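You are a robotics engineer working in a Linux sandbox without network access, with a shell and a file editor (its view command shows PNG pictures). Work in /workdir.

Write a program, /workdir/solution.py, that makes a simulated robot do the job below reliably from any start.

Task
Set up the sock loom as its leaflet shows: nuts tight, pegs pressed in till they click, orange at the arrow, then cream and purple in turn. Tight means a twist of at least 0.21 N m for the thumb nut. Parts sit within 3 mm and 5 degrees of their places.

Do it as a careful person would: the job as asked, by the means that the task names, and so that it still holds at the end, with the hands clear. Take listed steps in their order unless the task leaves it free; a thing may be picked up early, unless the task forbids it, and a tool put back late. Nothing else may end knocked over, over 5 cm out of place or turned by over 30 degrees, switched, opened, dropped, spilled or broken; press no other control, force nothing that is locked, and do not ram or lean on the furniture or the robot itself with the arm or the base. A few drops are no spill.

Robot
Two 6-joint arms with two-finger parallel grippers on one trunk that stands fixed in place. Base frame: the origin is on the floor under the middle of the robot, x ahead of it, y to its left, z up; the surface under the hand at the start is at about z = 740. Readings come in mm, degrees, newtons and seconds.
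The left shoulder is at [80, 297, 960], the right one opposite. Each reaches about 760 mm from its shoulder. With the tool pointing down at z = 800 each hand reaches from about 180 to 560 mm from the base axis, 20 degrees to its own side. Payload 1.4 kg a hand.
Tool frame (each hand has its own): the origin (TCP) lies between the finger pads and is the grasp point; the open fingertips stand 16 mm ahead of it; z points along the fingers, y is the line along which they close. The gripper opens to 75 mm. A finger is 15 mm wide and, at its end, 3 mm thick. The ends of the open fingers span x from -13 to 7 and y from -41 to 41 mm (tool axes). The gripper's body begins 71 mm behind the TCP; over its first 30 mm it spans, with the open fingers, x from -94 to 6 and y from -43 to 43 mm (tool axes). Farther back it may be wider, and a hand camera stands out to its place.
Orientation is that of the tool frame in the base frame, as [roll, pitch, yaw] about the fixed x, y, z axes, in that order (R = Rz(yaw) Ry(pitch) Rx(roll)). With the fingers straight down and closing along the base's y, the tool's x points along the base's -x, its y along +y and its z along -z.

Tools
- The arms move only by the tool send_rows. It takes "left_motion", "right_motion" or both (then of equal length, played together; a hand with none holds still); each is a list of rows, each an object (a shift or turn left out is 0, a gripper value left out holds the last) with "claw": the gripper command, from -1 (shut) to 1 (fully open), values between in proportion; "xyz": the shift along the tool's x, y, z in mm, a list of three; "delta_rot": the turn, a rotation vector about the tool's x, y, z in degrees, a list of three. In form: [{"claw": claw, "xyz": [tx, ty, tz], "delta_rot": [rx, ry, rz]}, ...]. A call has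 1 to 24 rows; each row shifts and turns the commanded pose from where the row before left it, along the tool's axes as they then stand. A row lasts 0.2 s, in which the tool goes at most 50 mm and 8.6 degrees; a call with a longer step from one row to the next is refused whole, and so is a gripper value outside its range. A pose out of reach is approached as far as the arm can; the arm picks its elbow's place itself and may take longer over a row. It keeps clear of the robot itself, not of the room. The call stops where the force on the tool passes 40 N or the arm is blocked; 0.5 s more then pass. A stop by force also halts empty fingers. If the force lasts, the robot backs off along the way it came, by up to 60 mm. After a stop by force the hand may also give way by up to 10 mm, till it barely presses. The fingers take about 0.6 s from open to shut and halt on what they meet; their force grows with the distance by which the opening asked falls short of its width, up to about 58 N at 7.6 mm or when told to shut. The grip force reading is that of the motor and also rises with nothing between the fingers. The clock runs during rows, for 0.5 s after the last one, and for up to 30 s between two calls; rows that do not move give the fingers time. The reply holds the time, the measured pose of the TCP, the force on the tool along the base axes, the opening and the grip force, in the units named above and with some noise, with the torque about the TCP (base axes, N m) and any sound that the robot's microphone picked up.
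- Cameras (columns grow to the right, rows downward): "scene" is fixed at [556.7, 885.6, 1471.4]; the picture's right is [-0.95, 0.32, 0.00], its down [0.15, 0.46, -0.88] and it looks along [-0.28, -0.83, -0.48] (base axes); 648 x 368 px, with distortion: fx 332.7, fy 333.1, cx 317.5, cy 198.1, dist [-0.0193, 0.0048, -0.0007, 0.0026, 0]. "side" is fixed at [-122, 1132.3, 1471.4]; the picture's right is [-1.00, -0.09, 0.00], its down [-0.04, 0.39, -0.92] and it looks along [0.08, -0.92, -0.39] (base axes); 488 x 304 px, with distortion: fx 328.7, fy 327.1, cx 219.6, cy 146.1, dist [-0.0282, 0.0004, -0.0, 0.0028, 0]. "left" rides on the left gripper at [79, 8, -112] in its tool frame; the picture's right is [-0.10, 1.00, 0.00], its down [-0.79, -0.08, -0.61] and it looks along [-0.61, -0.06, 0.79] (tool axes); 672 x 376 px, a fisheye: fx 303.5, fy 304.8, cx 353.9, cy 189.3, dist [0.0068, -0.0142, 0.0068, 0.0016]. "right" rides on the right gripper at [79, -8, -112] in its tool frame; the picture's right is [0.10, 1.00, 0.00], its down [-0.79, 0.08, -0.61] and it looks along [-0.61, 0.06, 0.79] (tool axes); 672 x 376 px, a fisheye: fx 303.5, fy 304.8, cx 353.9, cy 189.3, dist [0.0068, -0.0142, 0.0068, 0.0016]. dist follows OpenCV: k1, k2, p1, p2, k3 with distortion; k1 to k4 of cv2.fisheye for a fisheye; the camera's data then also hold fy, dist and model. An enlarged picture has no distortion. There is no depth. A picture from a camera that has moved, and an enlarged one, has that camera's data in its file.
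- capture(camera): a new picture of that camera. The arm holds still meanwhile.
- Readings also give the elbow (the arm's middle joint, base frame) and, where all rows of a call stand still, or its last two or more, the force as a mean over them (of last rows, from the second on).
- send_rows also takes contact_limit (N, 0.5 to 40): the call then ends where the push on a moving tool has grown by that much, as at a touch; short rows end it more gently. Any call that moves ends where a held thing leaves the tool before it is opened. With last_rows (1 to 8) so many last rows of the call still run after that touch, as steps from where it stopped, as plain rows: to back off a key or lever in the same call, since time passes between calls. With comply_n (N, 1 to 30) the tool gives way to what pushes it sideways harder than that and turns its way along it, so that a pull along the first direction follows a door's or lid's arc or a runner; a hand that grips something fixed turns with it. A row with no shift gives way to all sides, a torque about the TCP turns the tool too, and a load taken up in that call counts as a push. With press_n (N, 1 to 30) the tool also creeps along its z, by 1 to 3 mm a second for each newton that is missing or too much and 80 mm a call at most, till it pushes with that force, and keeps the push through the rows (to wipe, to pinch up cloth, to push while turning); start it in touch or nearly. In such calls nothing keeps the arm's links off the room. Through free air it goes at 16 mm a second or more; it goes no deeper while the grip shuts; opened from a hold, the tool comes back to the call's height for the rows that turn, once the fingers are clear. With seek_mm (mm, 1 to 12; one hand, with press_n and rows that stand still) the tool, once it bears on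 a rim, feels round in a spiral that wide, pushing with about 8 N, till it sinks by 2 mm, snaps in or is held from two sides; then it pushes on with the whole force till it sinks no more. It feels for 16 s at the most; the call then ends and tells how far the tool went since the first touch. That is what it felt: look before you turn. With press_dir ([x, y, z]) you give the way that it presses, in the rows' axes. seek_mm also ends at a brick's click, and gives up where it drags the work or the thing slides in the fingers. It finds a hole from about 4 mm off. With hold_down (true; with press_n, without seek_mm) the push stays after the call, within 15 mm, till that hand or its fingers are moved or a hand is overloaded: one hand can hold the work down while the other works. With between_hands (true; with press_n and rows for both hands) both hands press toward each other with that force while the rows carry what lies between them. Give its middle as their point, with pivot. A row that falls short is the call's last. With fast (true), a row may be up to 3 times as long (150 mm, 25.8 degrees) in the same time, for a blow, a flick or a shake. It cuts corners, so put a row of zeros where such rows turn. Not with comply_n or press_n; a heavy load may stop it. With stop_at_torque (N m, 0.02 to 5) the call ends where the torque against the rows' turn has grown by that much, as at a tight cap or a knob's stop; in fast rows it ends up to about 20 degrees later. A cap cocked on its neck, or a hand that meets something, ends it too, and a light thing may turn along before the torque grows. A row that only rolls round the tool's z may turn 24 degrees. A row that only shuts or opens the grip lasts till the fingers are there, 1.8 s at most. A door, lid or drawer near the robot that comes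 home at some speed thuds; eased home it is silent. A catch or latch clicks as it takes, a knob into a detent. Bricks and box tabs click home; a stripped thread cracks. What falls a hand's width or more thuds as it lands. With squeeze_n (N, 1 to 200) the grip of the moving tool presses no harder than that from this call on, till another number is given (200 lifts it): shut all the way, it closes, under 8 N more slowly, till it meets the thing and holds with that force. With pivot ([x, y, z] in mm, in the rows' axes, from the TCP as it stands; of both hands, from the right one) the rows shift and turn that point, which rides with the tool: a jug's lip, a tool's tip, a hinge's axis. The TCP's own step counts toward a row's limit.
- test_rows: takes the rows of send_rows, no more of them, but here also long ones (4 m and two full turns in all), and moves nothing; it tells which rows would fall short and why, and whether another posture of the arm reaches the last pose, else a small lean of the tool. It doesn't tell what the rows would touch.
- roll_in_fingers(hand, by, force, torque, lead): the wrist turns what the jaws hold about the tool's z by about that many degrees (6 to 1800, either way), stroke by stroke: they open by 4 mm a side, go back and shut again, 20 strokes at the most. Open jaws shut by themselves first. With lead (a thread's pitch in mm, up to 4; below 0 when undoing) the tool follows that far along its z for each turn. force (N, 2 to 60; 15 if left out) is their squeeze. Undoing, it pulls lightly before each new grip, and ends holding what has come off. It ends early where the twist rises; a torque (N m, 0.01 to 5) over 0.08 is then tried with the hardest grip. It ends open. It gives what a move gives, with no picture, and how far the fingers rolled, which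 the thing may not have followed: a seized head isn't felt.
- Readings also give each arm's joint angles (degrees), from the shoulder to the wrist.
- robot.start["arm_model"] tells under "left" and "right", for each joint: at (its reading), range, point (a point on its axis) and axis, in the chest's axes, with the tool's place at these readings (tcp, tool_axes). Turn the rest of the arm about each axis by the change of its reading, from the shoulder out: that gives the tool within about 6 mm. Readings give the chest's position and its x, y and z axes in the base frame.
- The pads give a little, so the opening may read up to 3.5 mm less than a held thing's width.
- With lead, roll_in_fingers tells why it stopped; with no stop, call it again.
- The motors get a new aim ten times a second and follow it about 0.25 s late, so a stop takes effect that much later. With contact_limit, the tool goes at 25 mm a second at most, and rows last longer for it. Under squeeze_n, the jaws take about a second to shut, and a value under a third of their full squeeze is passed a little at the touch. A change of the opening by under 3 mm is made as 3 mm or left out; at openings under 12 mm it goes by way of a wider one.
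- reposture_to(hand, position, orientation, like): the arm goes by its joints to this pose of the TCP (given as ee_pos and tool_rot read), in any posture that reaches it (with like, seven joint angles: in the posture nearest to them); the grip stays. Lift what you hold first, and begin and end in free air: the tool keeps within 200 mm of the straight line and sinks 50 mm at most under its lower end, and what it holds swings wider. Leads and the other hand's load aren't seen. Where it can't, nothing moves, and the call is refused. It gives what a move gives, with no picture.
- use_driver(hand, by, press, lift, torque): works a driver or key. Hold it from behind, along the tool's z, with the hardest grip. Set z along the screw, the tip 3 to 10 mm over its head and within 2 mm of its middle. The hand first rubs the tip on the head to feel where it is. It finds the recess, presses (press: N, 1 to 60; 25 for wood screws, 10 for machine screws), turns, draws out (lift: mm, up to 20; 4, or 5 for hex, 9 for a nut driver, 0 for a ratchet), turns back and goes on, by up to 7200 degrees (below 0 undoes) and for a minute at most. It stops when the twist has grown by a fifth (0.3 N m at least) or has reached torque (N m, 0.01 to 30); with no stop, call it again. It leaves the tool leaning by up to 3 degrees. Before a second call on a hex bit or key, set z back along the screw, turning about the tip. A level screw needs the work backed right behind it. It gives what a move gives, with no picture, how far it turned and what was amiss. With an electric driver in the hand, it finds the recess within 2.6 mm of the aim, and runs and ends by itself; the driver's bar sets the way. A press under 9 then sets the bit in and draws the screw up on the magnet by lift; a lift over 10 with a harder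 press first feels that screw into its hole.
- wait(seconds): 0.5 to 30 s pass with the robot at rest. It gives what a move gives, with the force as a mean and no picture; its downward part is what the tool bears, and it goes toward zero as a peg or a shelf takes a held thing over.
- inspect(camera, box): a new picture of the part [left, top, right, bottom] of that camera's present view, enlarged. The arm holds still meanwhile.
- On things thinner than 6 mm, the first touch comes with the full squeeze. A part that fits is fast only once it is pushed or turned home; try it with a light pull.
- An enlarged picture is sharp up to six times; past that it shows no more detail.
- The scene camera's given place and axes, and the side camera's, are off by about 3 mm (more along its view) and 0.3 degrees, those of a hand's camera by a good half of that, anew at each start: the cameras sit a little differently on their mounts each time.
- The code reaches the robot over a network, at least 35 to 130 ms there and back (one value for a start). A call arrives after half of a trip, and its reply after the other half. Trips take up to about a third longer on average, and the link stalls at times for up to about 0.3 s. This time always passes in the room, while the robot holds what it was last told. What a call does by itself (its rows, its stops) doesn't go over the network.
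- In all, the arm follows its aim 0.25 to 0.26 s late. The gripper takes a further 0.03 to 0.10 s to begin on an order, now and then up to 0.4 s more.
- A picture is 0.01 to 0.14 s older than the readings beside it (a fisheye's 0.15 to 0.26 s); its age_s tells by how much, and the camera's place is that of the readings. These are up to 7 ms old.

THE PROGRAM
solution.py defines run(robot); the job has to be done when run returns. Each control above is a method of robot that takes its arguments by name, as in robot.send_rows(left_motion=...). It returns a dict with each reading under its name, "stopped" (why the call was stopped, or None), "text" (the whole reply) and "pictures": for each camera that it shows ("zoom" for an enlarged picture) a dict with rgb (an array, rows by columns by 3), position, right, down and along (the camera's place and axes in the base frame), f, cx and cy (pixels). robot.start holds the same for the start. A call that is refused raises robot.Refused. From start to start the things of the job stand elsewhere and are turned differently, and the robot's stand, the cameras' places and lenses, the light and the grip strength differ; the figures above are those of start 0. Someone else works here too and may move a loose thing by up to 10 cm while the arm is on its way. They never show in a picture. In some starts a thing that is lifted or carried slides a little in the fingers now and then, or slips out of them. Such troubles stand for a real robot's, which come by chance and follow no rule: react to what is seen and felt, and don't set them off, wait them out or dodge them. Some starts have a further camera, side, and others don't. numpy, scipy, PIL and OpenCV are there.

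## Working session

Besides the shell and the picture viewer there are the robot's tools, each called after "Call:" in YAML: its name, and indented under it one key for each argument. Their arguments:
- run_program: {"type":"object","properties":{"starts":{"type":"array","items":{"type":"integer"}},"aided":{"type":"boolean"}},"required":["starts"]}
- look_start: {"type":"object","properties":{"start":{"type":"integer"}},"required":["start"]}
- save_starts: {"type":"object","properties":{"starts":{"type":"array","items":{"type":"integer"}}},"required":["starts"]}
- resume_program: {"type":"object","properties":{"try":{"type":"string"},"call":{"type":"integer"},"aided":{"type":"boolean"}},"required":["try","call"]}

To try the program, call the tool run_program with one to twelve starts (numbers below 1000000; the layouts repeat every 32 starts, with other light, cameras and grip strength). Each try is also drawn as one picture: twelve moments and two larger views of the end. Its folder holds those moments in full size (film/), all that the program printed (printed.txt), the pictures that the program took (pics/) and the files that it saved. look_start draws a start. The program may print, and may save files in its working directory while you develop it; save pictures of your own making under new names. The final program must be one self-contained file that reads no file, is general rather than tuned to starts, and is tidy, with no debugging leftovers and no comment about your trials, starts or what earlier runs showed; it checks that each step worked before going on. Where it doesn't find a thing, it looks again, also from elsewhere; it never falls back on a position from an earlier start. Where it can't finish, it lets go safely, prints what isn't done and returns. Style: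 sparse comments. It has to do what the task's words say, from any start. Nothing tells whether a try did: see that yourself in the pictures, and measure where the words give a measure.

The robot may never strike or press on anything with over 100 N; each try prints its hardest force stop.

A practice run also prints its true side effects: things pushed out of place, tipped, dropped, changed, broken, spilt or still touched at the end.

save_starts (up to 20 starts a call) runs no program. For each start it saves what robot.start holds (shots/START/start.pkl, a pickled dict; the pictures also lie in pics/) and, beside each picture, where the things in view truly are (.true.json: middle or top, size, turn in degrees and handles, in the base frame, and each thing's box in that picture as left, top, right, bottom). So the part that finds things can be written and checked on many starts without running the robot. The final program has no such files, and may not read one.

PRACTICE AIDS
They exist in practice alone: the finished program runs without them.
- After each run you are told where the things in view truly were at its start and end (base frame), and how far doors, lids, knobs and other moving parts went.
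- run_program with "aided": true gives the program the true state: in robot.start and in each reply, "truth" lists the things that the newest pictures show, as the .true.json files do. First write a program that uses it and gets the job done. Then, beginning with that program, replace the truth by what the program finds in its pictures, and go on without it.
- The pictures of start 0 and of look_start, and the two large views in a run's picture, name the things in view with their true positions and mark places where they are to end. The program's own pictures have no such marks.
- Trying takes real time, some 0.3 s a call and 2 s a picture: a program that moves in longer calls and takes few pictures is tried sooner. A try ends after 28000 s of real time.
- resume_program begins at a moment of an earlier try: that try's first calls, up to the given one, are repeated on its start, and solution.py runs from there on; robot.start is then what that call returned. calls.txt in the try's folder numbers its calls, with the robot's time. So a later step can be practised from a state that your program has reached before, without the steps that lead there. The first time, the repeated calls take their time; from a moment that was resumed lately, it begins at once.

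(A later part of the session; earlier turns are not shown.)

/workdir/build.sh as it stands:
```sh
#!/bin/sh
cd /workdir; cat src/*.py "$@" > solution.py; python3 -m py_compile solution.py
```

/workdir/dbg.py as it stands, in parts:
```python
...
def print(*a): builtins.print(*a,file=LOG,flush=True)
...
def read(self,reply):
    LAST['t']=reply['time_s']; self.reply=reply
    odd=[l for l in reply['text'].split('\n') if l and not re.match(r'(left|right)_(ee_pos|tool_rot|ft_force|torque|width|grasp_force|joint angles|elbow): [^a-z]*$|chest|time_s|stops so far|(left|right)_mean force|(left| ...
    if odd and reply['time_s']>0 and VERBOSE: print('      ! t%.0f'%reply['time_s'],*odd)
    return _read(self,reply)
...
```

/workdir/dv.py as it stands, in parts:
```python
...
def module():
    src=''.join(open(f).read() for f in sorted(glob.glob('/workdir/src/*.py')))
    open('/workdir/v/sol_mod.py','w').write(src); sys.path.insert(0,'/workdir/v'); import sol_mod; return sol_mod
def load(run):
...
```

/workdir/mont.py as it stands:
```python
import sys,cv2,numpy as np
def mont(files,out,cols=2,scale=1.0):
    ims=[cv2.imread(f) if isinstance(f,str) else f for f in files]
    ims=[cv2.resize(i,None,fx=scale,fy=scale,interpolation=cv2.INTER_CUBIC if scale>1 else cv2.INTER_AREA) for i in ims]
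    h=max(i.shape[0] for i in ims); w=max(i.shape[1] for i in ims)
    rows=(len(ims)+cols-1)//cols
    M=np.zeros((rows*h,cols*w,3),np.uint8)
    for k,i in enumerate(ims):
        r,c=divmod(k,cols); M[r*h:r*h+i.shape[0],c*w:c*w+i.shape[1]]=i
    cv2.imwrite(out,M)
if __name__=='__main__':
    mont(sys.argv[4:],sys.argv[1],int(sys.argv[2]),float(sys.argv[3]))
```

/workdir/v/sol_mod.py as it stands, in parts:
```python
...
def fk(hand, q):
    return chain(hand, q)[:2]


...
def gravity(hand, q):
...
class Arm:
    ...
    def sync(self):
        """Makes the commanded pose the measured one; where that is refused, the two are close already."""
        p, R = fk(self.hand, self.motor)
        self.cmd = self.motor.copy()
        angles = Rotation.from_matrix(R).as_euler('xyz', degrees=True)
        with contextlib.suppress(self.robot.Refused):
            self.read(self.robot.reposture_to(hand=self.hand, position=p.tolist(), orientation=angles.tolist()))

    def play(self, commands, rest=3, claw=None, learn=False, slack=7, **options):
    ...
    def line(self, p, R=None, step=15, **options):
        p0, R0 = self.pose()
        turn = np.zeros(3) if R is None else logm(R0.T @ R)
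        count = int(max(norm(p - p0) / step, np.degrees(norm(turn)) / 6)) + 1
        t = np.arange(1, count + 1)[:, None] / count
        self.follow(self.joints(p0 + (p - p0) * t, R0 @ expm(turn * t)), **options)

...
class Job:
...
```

View /workdir/v/a.png

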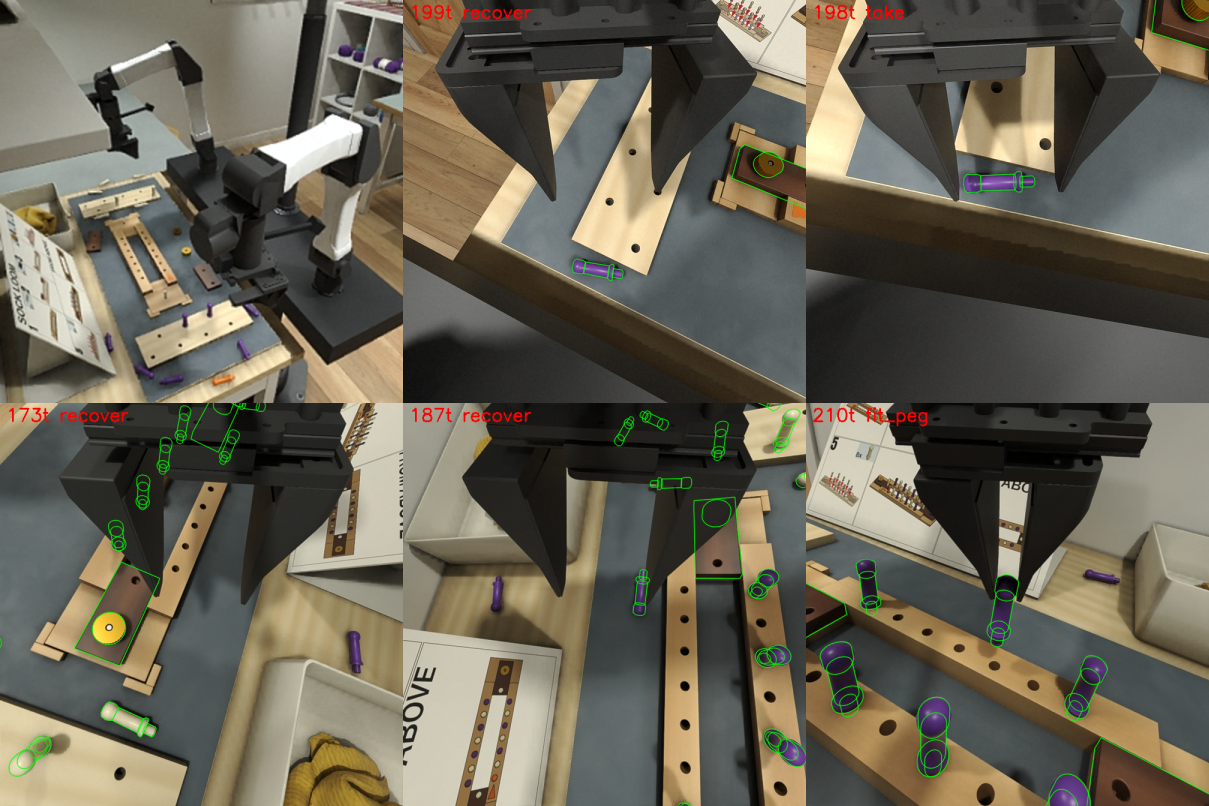

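```bash
cd /workdir && sed -n 1,40p x10.py | cut -c1-220; python3 - <<'E'
import pickle,collections
f=open('runs/025_start0/rec.pkl','rb');R=[]
try:
    while True: R.append(pickle.load(f))
except EOFError: pass
print(len(R), R[0].keys() if isinstance(R[0],dict) else R[0])
E
```

```text
# ---- entry experiment
REC=[]
def stage(arm,rec,name,hole,yaw):
    r=arm.reply;h=arm.hand
    rec[name]=dict(tip=rot('z',-yaw)@(arm.tip()-hole),lead=arm.cmd-arm.motor,motor=arm.motor.copy(),F=rot('z',-yaw)@np.array(r[h+'_ft_force']),axis=rot('z',-yaw)@arm.pose()[1]@arm.held.R[:,2],heard=arm.heard,t=r['time_s'
def entry(job,hole,yaw,variant):
    arm=job.arm; rec=dict(variant=variant,hole=hole,yaw=yaw,b=swing(arm.held),held=(arm.held.p,arm.held.R),radial=heading(hole-arm.base()))
    S=lambda n:stage(arm,rec,n,hole,yaw)
    out,across,_=rot('z',yaw).T
    R,tip,t=arm.upright(tool(yaw,swing(arm.held))),arm.held.foot(),np.linspace(0,1,5)[1:,None]
    tilt,ahead={0:(8,2),1:(12,3),2:(0,0),3:(9,1)}[variant]
    leaning=expm(-across*np.radians(tilt)*(1-np.vstack([0,t])))@R
    start=hole+ahead*out-leaning[0]@tip
    arm.heard=''
    try:
        arm.line(start+3*UP,leaning[0],step=5); S('near')
        arm.settle(start+3*UP,leaning[0],tip,tol=0.7,weights=(1,1,0.5,0.3,0.3,0.1),tries=4); S('hover')
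        if variant==0:
            arm.line(start-2*UP,leaning[0],step=2); S('landed')
            arm.follow(arm.joints(start-2*UP-t*(6*out+2*UP),leaning[[0]*4]),arm.strain(tip,-2*UP)); S('dragged')
            arm.follow(arm.joints(hole-(4+3*t)*UP-(4-3*t)*out-leaning[1:]@tip,leaning[1:]),arm.strain(tip,-2*UP))
        elif variant==1:
            arm.line(start-1.2*UP,leaning[0],step=2); S('landed')
            u=np.linspace(0,1,8)[1:,None]
            arm.follow(arm.joints(start-1.2*UP-u*(13*out+1.0*UP),leaning[[0]*7])); S('dragged')
            arm.follow(arm.joints(hole-(2.5+4*t)*UP-(9-8*t)*out-leaning[1:]@tip,leaning[1:]),arm.strain(tip,-2*UP))
        elif variant==2:
            arm.line(start-0.5*UP,leaning[0],step=2); S('landed')
            r=arm.robot.send_rows(**{arm.hand+'_motion':[{}]*10},press_n=7,seek_mm=4,press_dir=(arm.pose()[1].T@-UP).tolist())
            arm.cmd=None; arm.read(r); arm.cmd=arm.motor.copy(); S('dragged'); arm.sync()
        else:
            arm.line(start-2*UP,leaning[0],step=2); S('landed')
            u=np.linspace(0,1,17)[1:,None]; a=2*np.pi*1.25*u; size=np.radians(tilt)*np.minimum(1,3*(1-u))
            Rs=expm(size*(-across*np.cos(a)+out*np.sin(a)))@R
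            P=hole+ahead*(1-u)*out-(2+4*u)*UP-Rs@tip
            arm.follow(arm.joints(P[:8],Rs[:8]),arm.strain(tip,-1*UP)); S('dragged')
            arm.follow(arm.joints(P[8:],Rs[8:]),arm.strain(tip,-2*UP))
        S('end'); v=arm.look(); S('seen'); rec['view']=v.n
    except Trouble as e:
        rec['trouble']=str(e); arm.sync(); S('seen')
32 dict_keys(['variant', 'hole', 'yaw', 'b', 'held', 'radial', 'near', 'hover', 'landed', 'dragged', 'end', 'seen', 'view'])
```

```bash
cd /workdir && python3 - <<'E'
import dv,numpy as np
np.set_printoptions(precision=1,suppress=True,linewidth=170)
S=dv.module()
# where the hand rested at the views versus what was commanded: leads (cmd - q) at views
for run in ('026_start0','026_start6','026_start8'):
    V=dv.load(run)
    for hand in ('left','right'):
        L=np.array([d['cmd']-d['q'] for d in V if d['hand']==hand and d['tag'] in('take','survey','recover')])
        print(run,hand,len(L),'p10',np.percentile(L,10,0).round(2),'p90',np.percentile(L,90,0).round(2),'max',np.abs(L).max(0))
E
```

```text
026_start0 left 27 p10 [-0.3 -1.4 -1.3 -1.3 -1.3 -0.8] p90 [0.5 1.5 0.9 1.  1.1 0.9] max [0.7 2.  2.6 2.  1.5 1.8]
026_start0 right 32 p10 [-0.6 -1.9 -1.6 -1.1 -1.4 -1.1] p90 [0.6 1.6 1.1 0.8 1.2 1.1] max [1.1 2.3 2.7 1.5 1.5 2. ]
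026_start6 left 107 p10 [-0.5 -1.7 -1.4 -1.1 -1.1 -1. ] p90 [0.5 1.4 1.1 0.9 1.  0.9] max [0.8 2.1 1.9 1.4 1.3 1.4]
026_start6 right 47 p10 [-1.  -2.  -1.6 -1.  -1.4 -0.9] p90 [0.6 1.6 1.  1.1 1.2 1. ] max [1.7 2.3 2.2 1.4 1.5 1.9]
026_start8 left 61 p10 [-0.5 -2.2 -2.1 -1.3 -1.2 -0.8] p90 [0.5 2.1 1.  1.1 1.1 0.8] max [0.8 2.9 3.6 2.3 1.4 1. ]
026_start8 right 67 p10 [-0.5 -1.9 -1.7 -1.1 -1.3 -1. ] p90 [0.6 1.9 0.9 1.1 1.2 1. ] max [0.8 2.4 2.8 2.  1.5 1.3]
```

```bash
cd /workdir && cat > pl.py <<'E'
import numpy as np,cv2
def scatter(sets,xr,yr,title='',size=(300,230)):
    im=np.full((size[1],size[0],3),255,np.uint8); cols=[(200,0,0),(0,0,220),(0,150,0),(0,140,255),(160,0,160),(120,120,0),(0,0,0),(128,128,128)]
    X=lambda x:((np.asarray(x)-xr[0])/(xr[1]-xr[0])*size[0]).astype(int); Y=lambda y:((yr[1]-np.asarray(y))/(yr[1]-yr[0])*size[1]).astype(int)
    st=10**np.floor(np.log10((yr[1]-yr[0])/2.5))
    for y in np.arange(np.ceil(yr[0]/st)*st,yr[1],st): cv2.line(im,(0,int(Y(y))),(size[0],int(Y(y))),(150,)*3 if abs(y)<1e-9 else (225,)*3,1)
    cv2.line(im,(int(X(0)),0),(int(X(0)),size[1]),(150,)*3,1)
    for k,(x,y) in enumerate(sets):
        for a,b in zip(X(x),Y(y)): cv2.circle(im,(int(a),int(b)),1,cols[k%8],-1)
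    cv2.putText(im,'%s x%.3g..%.3g y%.3g..%.3g'%(title,*xr,*yr),(3,12),0,0.38,(0,0,0),1); cv2.rectangle(im,(0,0),(size[0]-1,size[1]-1),(0,0,0),1); return im
def save(ims,cols,name='/workdir/v/a.png'):
    ims=ims+[ims[0]*0]*(-len(ims)%cols); cv2.imwrite(name,np.vstack([np.hstack(ims[i:i+cols]) for i in range(0,len(ims),cols)]))
E
python3 - <<'E'
import dv,numpy as np,pl
S=dv.module(); ims=[]
for run,hand in (('026_start8','left'),('026_start3','right'),('026_start5','right')):
    V=[d for d in dv.load(run) if d['hand']==hand and d['tag'] in('take','survey','recover','lay','swipe') and d['holes']>=0]
    L=np.array([d['cmd']-d['q'] for d in V]); Q=np.array([d['q'] for d in V]); G=S.gravity(hand,Q); t=np.array([d['t'] for d in V])
    for j,x,nm in ((2,G[:,2],'g'),(3,G[:,3],'g'),(3,t,'t'),(2,t,'t')):
        ims.append(pl.scatter([(x,L[:,j])],(x.min(),x.max()),(-3.5,3.5),'%s q%d vs %s'%(run[9:],j,nm)))
pl.save(ims,4)
E
```

```text
(no output)
```

View /workdir/v/a.png

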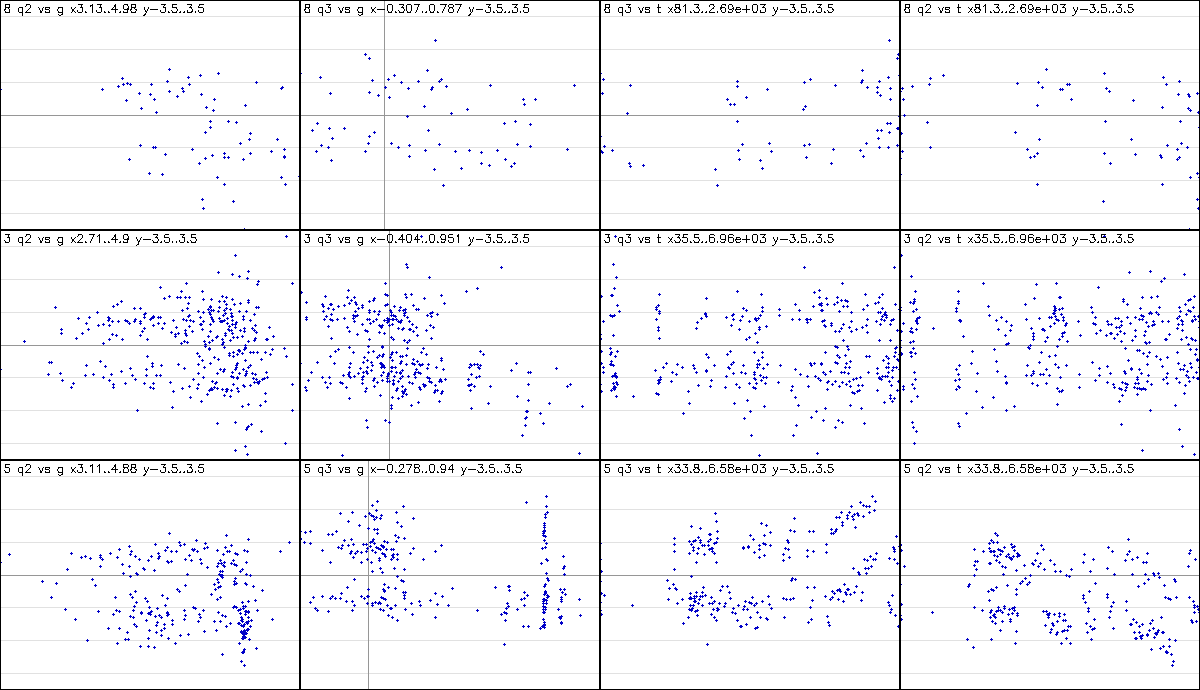

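```bash
cd /workdir && cat > x11.py <<'E'
def run(robot):
    job=Job(robot); a=job.arms[1]; a.sync()
    def rows(r,n):
        for _ in range(n): rep=robot.send_rows(right_motion=[r]*24)
        a.cmd=None; a.read(rep); return a.motor.copy(),np.array(rep['right_ee_pos'])
    np.set_printoptions(precision=2)
    print('start',a.motor)
    print('roll 4.8',*rows({'delta_rot':[0,0,0.2]},1))
    print('roll .04x48=1.92',*rows({'delta_rot':[0,0,0.04]},2))
    print('roll .014x48=.67',*rows({'delta_rot':[0,0,0.014]},2))
    print('roll .14x24=3.36',*rows({'delta_rot':[0,0,0.14]},1))
    print('y 24',*rows({'xyz':[0,1,0]},1))
    print('y .04x72=2.9',*rows({'xyz':[0,0.04,0]},3))
    print('y .14x48=6.7',*rows({'xyz':[0,0.14,0]},2))
    a.sync()
    A=np.array([10.,20,85,60,90,0]);B=np.array([-20.,35,60,40,70,50]);C=np.array([0.,0,110,65,110,-60])
    for k in range(8):
        a.play([B,C,A]); r=a.reply
        print('loop',k,a.cmd-a.motor,r['right_ft_force'],r['right_torque'],'t',r['time_s'])
        if k in(0,7):
            a.play([A],rest=3); print('   later',a.cmd-a.motor)
    print(r['text'])
    p,R=fk('right',A); r=robot.reposture_to(hand='right',position=p.tolist(),orientation=Rotation.from_matrix(R).as_euler('xyz',degrees=True).tolist()); a.read(r)
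    print('resynced',a.cmd-a.motor,r['right_ft_force'],r['right_torque'],r['time_s'])
    a.play([B,C,A]); print('loop',a.cmd-a.motor)
    for k in range(6):
        a.play([A+[0,3,-2,2,1,1],A+[2,-2,1,-3,-1,2],A+[-1,-3,-4,-3,-3,-3],A]*4); print('small',k,a.cmd-a.motor)
    print(robot.test_rows(right_motion=[{'xyz':[0,0,10]}])['text'])
E
./build.sh dbg.py x11.py
```

```text
(no output)
```

Call:
run_program:
  starts: [0]

```text
start 0: the program ran to its end; ended at 196 s after 48 calls; force stops 0; side effects: none; picture: runs/027_start0/film.png
truly, at the start (base frame, mm): loom bridge middle [257.0, 87.0, 757.0], turned 77.0 degrees; loom bridge middle [305.0, -237.0, 757.0], turned -90.0 degrees; thumb nut middle [315.0, -50.0, 758.0], turned -90.0 degrees; thumb nut middle [299.0, -102.0, 758.0], turned 110.0 degrees; loom peg middle [375.0, 328.0, 754.0], turned 88.0 degrees; loom peg middle [421.0, -482.0, 758.0], turned 11.0 degrees; loom peg middle [309.0, 139.0, 758.0], turned -177.0 degrees; loom peg middle [290.0, -312.0, 758.0], turned 176.0 degrees; loom peg middle [340.0, 268.0, 758.0], turned 76.0 degrees; loom peg middle [310.0, -447.0, 758.0], turned -99.0 degrees; loom peg middle [352.0, 151.0, 758.0], turned 109.0 degrees; loom peg middle [338.0, -336.0, 758.0], turned -95.0 degrees; loom peg middle [431.0, 185.0, 779.0], turned -90.0 degrees; loom peg middle [431.0, -365.0, 779.0], turned -90.0 degrees; loom peg middle [459.0, 291.0, 758.0], turned 96.0 degrees; loom peg middle [460.0, -458.0, 758.0], turned 142.0 degrees
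truly, at the end (base frame, mm): loom bridge middle [257.0, 87.0, 757.0], turned 77.0 degrees; loom bridge middle [305.0, -237.0, 757.0], turned -90.0 degrees; thumb nut middle [315.0, -50.0, 758.0], turned -90.0 degrees; thumb nut middle [299.0, -102.0, 758.0], turned 110.0 degrees; loom peg middle [375.0, 328.0, 754.0], turned 88.0 degrees; loom peg middle [421.0, -482.0, 758.0], turned 11.0 degrees; loom peg middle [309.0, 139.0, 758.0], turned -177.0 degrees; loom peg middle [290.0, -312.0, 758.0], turned 176.0 degrees; loom peg middle [340.0, 268.0, 758.0], turned 76.0 degrees; loom peg middle [310.0, -447.0, 758.0], turned -99.0 degrees; loom peg middle [352.0, 151.0, 758.0], turned 109.0 degrees; loom peg middle [338.0, -336.0, 758.0], turned -95.0 degrees; loom peg middle [431.0, 185.0, 779.0], turned -90.0 degrees; loom peg middle [431.0, -365.0, 779.0], turned -90.0 degrees; loom peg middle [459.0, 291.0, 758.0], turned 96.0 degrees; loom peg middle [460.0, -458.0, 758.0], turned 142.0 degrees
```

```bash
cd /workdir && cat runs/027_start0/log.txt | cut -c1-220
```

```text
start [-14.8    7.71 100.85  72.76  90.12 -13.9 ]
roll 4.8 [-15.08   7.69 100.85  72.76  90.14 -10.68] [ 306.9 -375.4  961.4]
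roll .04x48=1.92 [-15.37   7.76 100.71  72.82  90.11  -9.17] [ 307.  -375.5  961.6]
roll .014x48=.67 [-15.51   7.7  100.77  72.73  90.08  -8.6 ] [ 307.  -375.6  961.6]
roll .14x24=3.36 [-15.89   7.74 100.72  72.73  90.12  -5.79] [ 307.  -375.3  961.6]
y 24 [-12.29   7.63 100.82  72.75  90.03  -1.39] [ 311.3 -355.9  961.7]
y .04x72=2.9 [-12.15   7.62 100.86  72.72  90.03  -1.25] [ 311.4 -355.2  961.6]
y .14x48=6.7 [-11.44   7.63 100.85  72.72  90.01  -0.54] [ 312.2 -351.5  961.6]
loop 0 [ 0.28  0.96 -0.93 -0.92 -0.66  0.95] [-4.9, -1.5, -1.6] [-0.05, 0.04, 0.02] t 76.2
   later [ 0.25  0.91 -0.83 -0.96 -0.69  0.83]
loop 1 [ 0.32  0.83 -0.91 -0.81 -0.7   0.8 ] [-5.5, -2.0, -2.1] [-0.06, 0.06, 0.04] t 87.1
loop 2 [ 0.02  0.76 -0.58 -0.87 -0.97  0.5 ] [-4.7, -1.8, -0.3] [-0.06, 0.03, 0.09] t 96.5
loop 3 [ 0.19  0.86 -0.95 -0.69 -0.83  0.67] [-6.1, -1.9, -2.6] [-0.06, 0.01, 0.02] t 106.0
loop 4 [ 0.15  0.73 -0.85 -0.76 -0.97  0.92] [-4.1, -1.7, -1.2] [-0.08, 0.06, 0.04] t 115.4
loop 5 [ 0.14  0.79 -0.91 -0.77 -0.79  0.82] [-6.5, -1.2, -2.4] [-0.04, 0.06, 0.05] t 124.9
loop 6 [ 0.17  0.79 -1.02 -0.76 -1.01  0.74] [-5.4, -2.3, -1.7] [-0.1, 0.05, 0.03] t 134.3
loop 7 [ 0.08  0.59 -0.62 -0.95 -0.84  0.66] [-6.4, -1.8, -2.1] [-0.09, 0.05, 0.06] t 143.8
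   later [ 0.05  0.63 -0.66 -0.86 -0.86  0.54]
time_s: 143.8
left_ee_pos: [303.8, 251.0, 1029.4]
left_tool_rot: [-179.1, 0.2, 179.6]
left_ft_force: [-0.7, 0.6, 1.1]
left_mean force: [-0.11, 0.05, 0.05]
left_torque: [0.0, 0.0, 0.03]
left_width: 75.0
left_grasp_force: 0.0
left_joint angles: [9.2, 4.9, 0.0, 88.2, 86.6, 89.1, 8.9]
left_elbow: [102.0, 293.1, 1222.8]
right_ee_pos: [430.3, -238.2, 959.6]
right_tool_rot: [-179.0, 14.0, -169.4]
right_ft_force: [-6.4, -1.8, -2.1]
right_mean force: [-6.04, -1.59, -2.13]
right_torque: [-0.09, 0.05, 0.06]
right_width: 75.0
right_grasp_force: 0.0
right_joint angles: [9.9, 19.4, 0.0, 85.7, 60.9, 90.8, -0.6]
right_elbow: [166.1, -281.0, 1209.0]
right joints allow a turn about the tool's z of: [120.0, -120.0]
chest position: [0.0, -0.0, 960.0]
chest axes: [[1.0, 0.0, 0.0], [0.0, 1.0, 0.0], [0.0, 0.0, 1.0]]
resynced [ 0.13  0.62 -0.6  -0.91 -0.75  0.61] [-3.5, -1.7, -1.4] [-0.08, 0.03, 0.06] 146.1
loop [ 0.35  1.02 -1.25 -0.56 -0.87  0.92]
small 0 [0.08 0.8  0.73 0.56 0.8  0.65]
small 1 [0.02 0.6  1.3  0.59 0.78 0.87]
small 2 [-0.16  1.06  0.61  1.11  0.66  0.8 ]
small 3 [-0.21  1.15  0.5   1.35  0.68  0.85]
small 4 [-0.2   1.28 -0.09  1.51  0.57  0.86]
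small 5 [-0.29  1.22  0.36  1.42  0.43  0.39]
every row is in reach
```

```bash
cd /workdir && ls && wc -l src/*.py && cat build.sh && cat dbg.py dbg2.py
```

```text
__pycache__
an1.py
an2.py
an3.py
arm0.py
build.sh
cal0.py
dbg.py
dbg2.py
ds.py
dv.py
f1.py
f2.py
f3.py
f4.py
f5.py
f6.py
f7.py
f8.py
kin.py
lg.py
mont.py
old
ortho.py
p1.py
p2.py
p3.py
p4.py
pics
pl.py
runs
shots
solution.py
src
start0
t1.py
t2.py
t3.py
t4.py
t5.py
truth.py
v
vw.py
x10.py
x11.py
x7.py
x8.py
x9.py
xc.py
xl.py
  145 src/a_kin.py
  151 src/b_world.py
  174 src/c_view.py
  219 src/d_find.py
  343 src/e_arm.py
  214 src/f_plan.py
  570 src/g_job.py
 1816 total
#!/bin/sh
cd /workdir; cat src/*.py "$@" > solution.py; python3 -m py_compile solution.py
# ---- debugging layer
import pickle, time, re, builtins, resource
LOG=open('log.txt','w')
def print(*a): builtins.print(*a,file=LOG,flush=True)
np.set_printoptions(precision=1, suppress=True, linewidth=170)
NVIEW=[0]; TAG=['']; LAST={}; VERBOSE=1
def _picture(self, box):
    r=self.robot.inspect(camera=self.hand, box=[int(v) for v in box]); pic=r['pictures']['zoom']
    view=View(pic,self.mount,self.opening); LAST['pic']=(pic,r.get('truth')); view.n=NVIEW[0]; NVIEW[0]+=1
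    return view
Arm.picture=_picture
def _logged(f):
    def g(self,*a,**k):
        p,R=self.pose(); view=f(self,*a,**k); p1,R1=self.pose(); pic,truth=LAST['pic']
        d=dict(n=view.n,tag=TAG[0],hand=self.hand,f=pic['f'],cx=pic['cx'],cy=pic['cy'],pos=view.pos,axes=view.axes,tool=(p1,R1),before=(p,R),opening=self.opening,holes=getattr(view,'holes',-1),tint=self.tint,mount=self.mount,edges=getattr(view,'edges',-1),
               q=self.q,motor=self.motor,cmd=self.cmd,errors=self.errors,truth=truth,t=LAST.get('t'),things=[(t.kind,t.colour,t.p,t.R,t.score) for t in self.things],
               held=None if self.held is None else (self.held.kind,self.held.colour,self.held.p,self.held.R,self.held.score))
        with open('views.pkl','ab') as fh: pickle.dump(d,fh)
        if VERBOSE>1 and d['holes']>=0: print('  view',view.n,TAG[0],self.hand,'holes',view.holes,'edges',getattr(view,'edges',0),'jump',p1-p,'%.2f'%np.degrees(norm(logm(R1@R.T))))
        return view
    return g
Arm.look=_logged(Arm.look); Arm.zoom=_logged(Arm.zoom)
def note(view,things):
    with open('extra.pkl','ab') as fh: pickle.dump((view.n,[(t.kind,t.colour,t.p,t.R,t.score) for t in things]),fh)
_read=Arm.read
def read(self,reply):
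    LAST['t']=reply['time_s']; self.reply=reply
    odd=[l for l in reply['text'].split('\n') if l and not re.match(r'(left|right)_(ee_pos|tool_rot|ft_force|torque|width|grasp_force|joint angles|elbow): [^a-z]*$|chest|time_s|stops so far|(left|right)_mean force|(left|right) joints allow',l)]
    if odd and reply['time_s']>0 and VERBOSE: print('      ! t%.0f'%reply['time_s'],*odd)
    return _read(self,reply)
Arm.read=read
def info(a,tag,*more):
    r=a.reply;h=a.hand;p,R=a.pose()
    print(tag,'t%.1f'%r['time_s'],p,'F',np.array(r[h+'_ft_force']),'e',a.cmd-a.motor,'w',a.opening,r[h+'_grasp_force'],*more)
# ---- job tracing
import traceback
def T(): return 't%.0f'%LAST.get('t',0)
def deg(R):
    y=heading(R[:,1])-90; Q=rot('z',-y)@R
    return 'yaw %.0f lean %.0f side %.0f'%((y+180)%360-180,np.degrees(np.arctan2(Q[0,2],-Q[2,2])),np.degrees(np.arcsin(R[2,1])))
def desc(t): return '%s%s %s h%.0f e%.0f s%.2f'%(t.colour,' STAND' if t.standing() else '',t.middle(),heading(-t.R[:,2] if t.kind=='peg' else t.R[:,0]),np.degrees(np.arcsin(t.R[2,2 if t.kind=='peg' else 0])),t.score)
def wrap(cls,name,before=None,after=None):
    f=getattr(cls,name)
    def g(self,*a,**k):
        old=TAG[0]
        if cls is Job and name!='observe': TAG[0]=name
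        if before: before(self,*a,**k)
        try: r=f(self,*a,**k)
        finally: TAG[0]=old
        if after: after(self,r,*a,**k)
        return r
    setattr(cls,name,g)
def held(a):
    h=a.held; return 'p %s b %.1f side %.1f'%(h.p,swing(h),np.degrees(np.arcsin(-h.R[1,2]))) if h.kind=='peg' else 'p %s'%h.p
wrap(Job,'take',lambda s,arm,t,g,f:print(T(),'PICK' if f else 'CARRY',arm.hand,desc(t),deg(g.R),'open %d tw %d cost %.1f'%(g.opening,g.twist,g.cost),'head' if g.by_head else '','v%d'%NVIEW[0]),
     lambda s,r,arm,t,g,f:print('   got w %.1f'%arm.opening,held(arm),'' if apart(s.grasp,g.p,g.R)<1 else 'replanned '+deg(s.grasp.R)))
wrap(Job,'swipe',lambda s,goal:print('   swipe to',goal,'from %.0f'%swing(s.arm.held)))
_ps=plan_swipe
def plan_swipe(arm,goal):
    r=_ps(arm,goal); print('      wall',r[0][-1],deg(r[1]),'gain %.0f n %d'%(r[3],len(r[0]))); return r
wrap(Arm,'measure',None,lambda a,r,*x,**k:print('      measure %.2f'%r,held(a),'v%d'%(NVIEW[0]-1)))
def post_enter(s,r,hole,yaw,o): print('   enter',hole[:2],'yaw %.0f q2 %.0f'%(yaw,s.arm.q[2]),o,'seen',rot('z',-yaw)@(s.arm.tip()-hole),'IN' if r is None else 'miss')
wrap(Job,'enter',None,post_enter)
wrap(Arm,'comes_free',None,lambda a,r:print('   comes_free',r,'v%d'%(NVIEW[0]-1)))
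wrap(Job,'review',None,lambda s,r:print(T(),'review v%d'%NVIEW[0]))
def pre_push(a,point,force): LAST['F']=max(LAST.get('F',0),force)
wrap(Arm,'push',pre_push)
wrap(Job,'press',lambda s,h:LAST.update(F=0),lambda s,r,h:print('   press F %.0f'%LAST['F'],'depth %.1f'%(s.arm.tip()[2]-RAIL_Z),'SNAP' if 'snap' in s.arm.heard else 'LOOSE' if r else 'STUCK',s.arm.held.refused))
wrap(Job,'lay',None,lambda s,r:print('   laid',deg(s.arm.pose()[1]),s.arm.pose()[0]))
wrap(Job,'fit_on_stud',None,lambda s,r:print('   on stud',deg(s.arm.pose()[1]),T()))
wrap(Job,'tighten',lambda s,stud:(LAST.update(tw=[]),print(T(),'tighten',stud)),lambda s,r,stud:print('   tight',s.arm.hand,deg(s.arm.pose()[1]),len(LAST['tw']),np.array(LAST['tw'][-14:]).round(2).tolist()))
wrap(Arm,'follow',None,lambda a,r,*x,**k:LAST['tw'].append(a.twist) if k.get('slack')==10 else None)
wrap(Job,'survey',None,lambda s,r,*a:print(T(),'survey',{c:len(s.loose(c)) for c in list(PLACES)+[None]},'v%d'%NVIEW[0]))
wrap(Job,'recover',lambda s:print('   recover',T(),s.arm.pose()[0],'w',s.arm.opening,'v%d'%NVIEW[0]))
wrap(Job,'fit_peg')
def logged_things(s,r):
    with open('after.pkl','ab') as fh: pickle.dump((r.n,[(t.kind,t.colour,t.p,t.R,t.score) for t in s.things]),fh)
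wrap(Job,'observe',None,logged_things)
def summary(s,r): print('END',T(),'open',{c:len(s.open_places(c)) for c in PLACES},'tight',len(s.tight),'fails',len(s.failed),'cpu %.0f'%time.process_time(),'MB',resource.getrusage(0).ru_maxrss//1024)
wrap(Job,'finish',None,summary)
```

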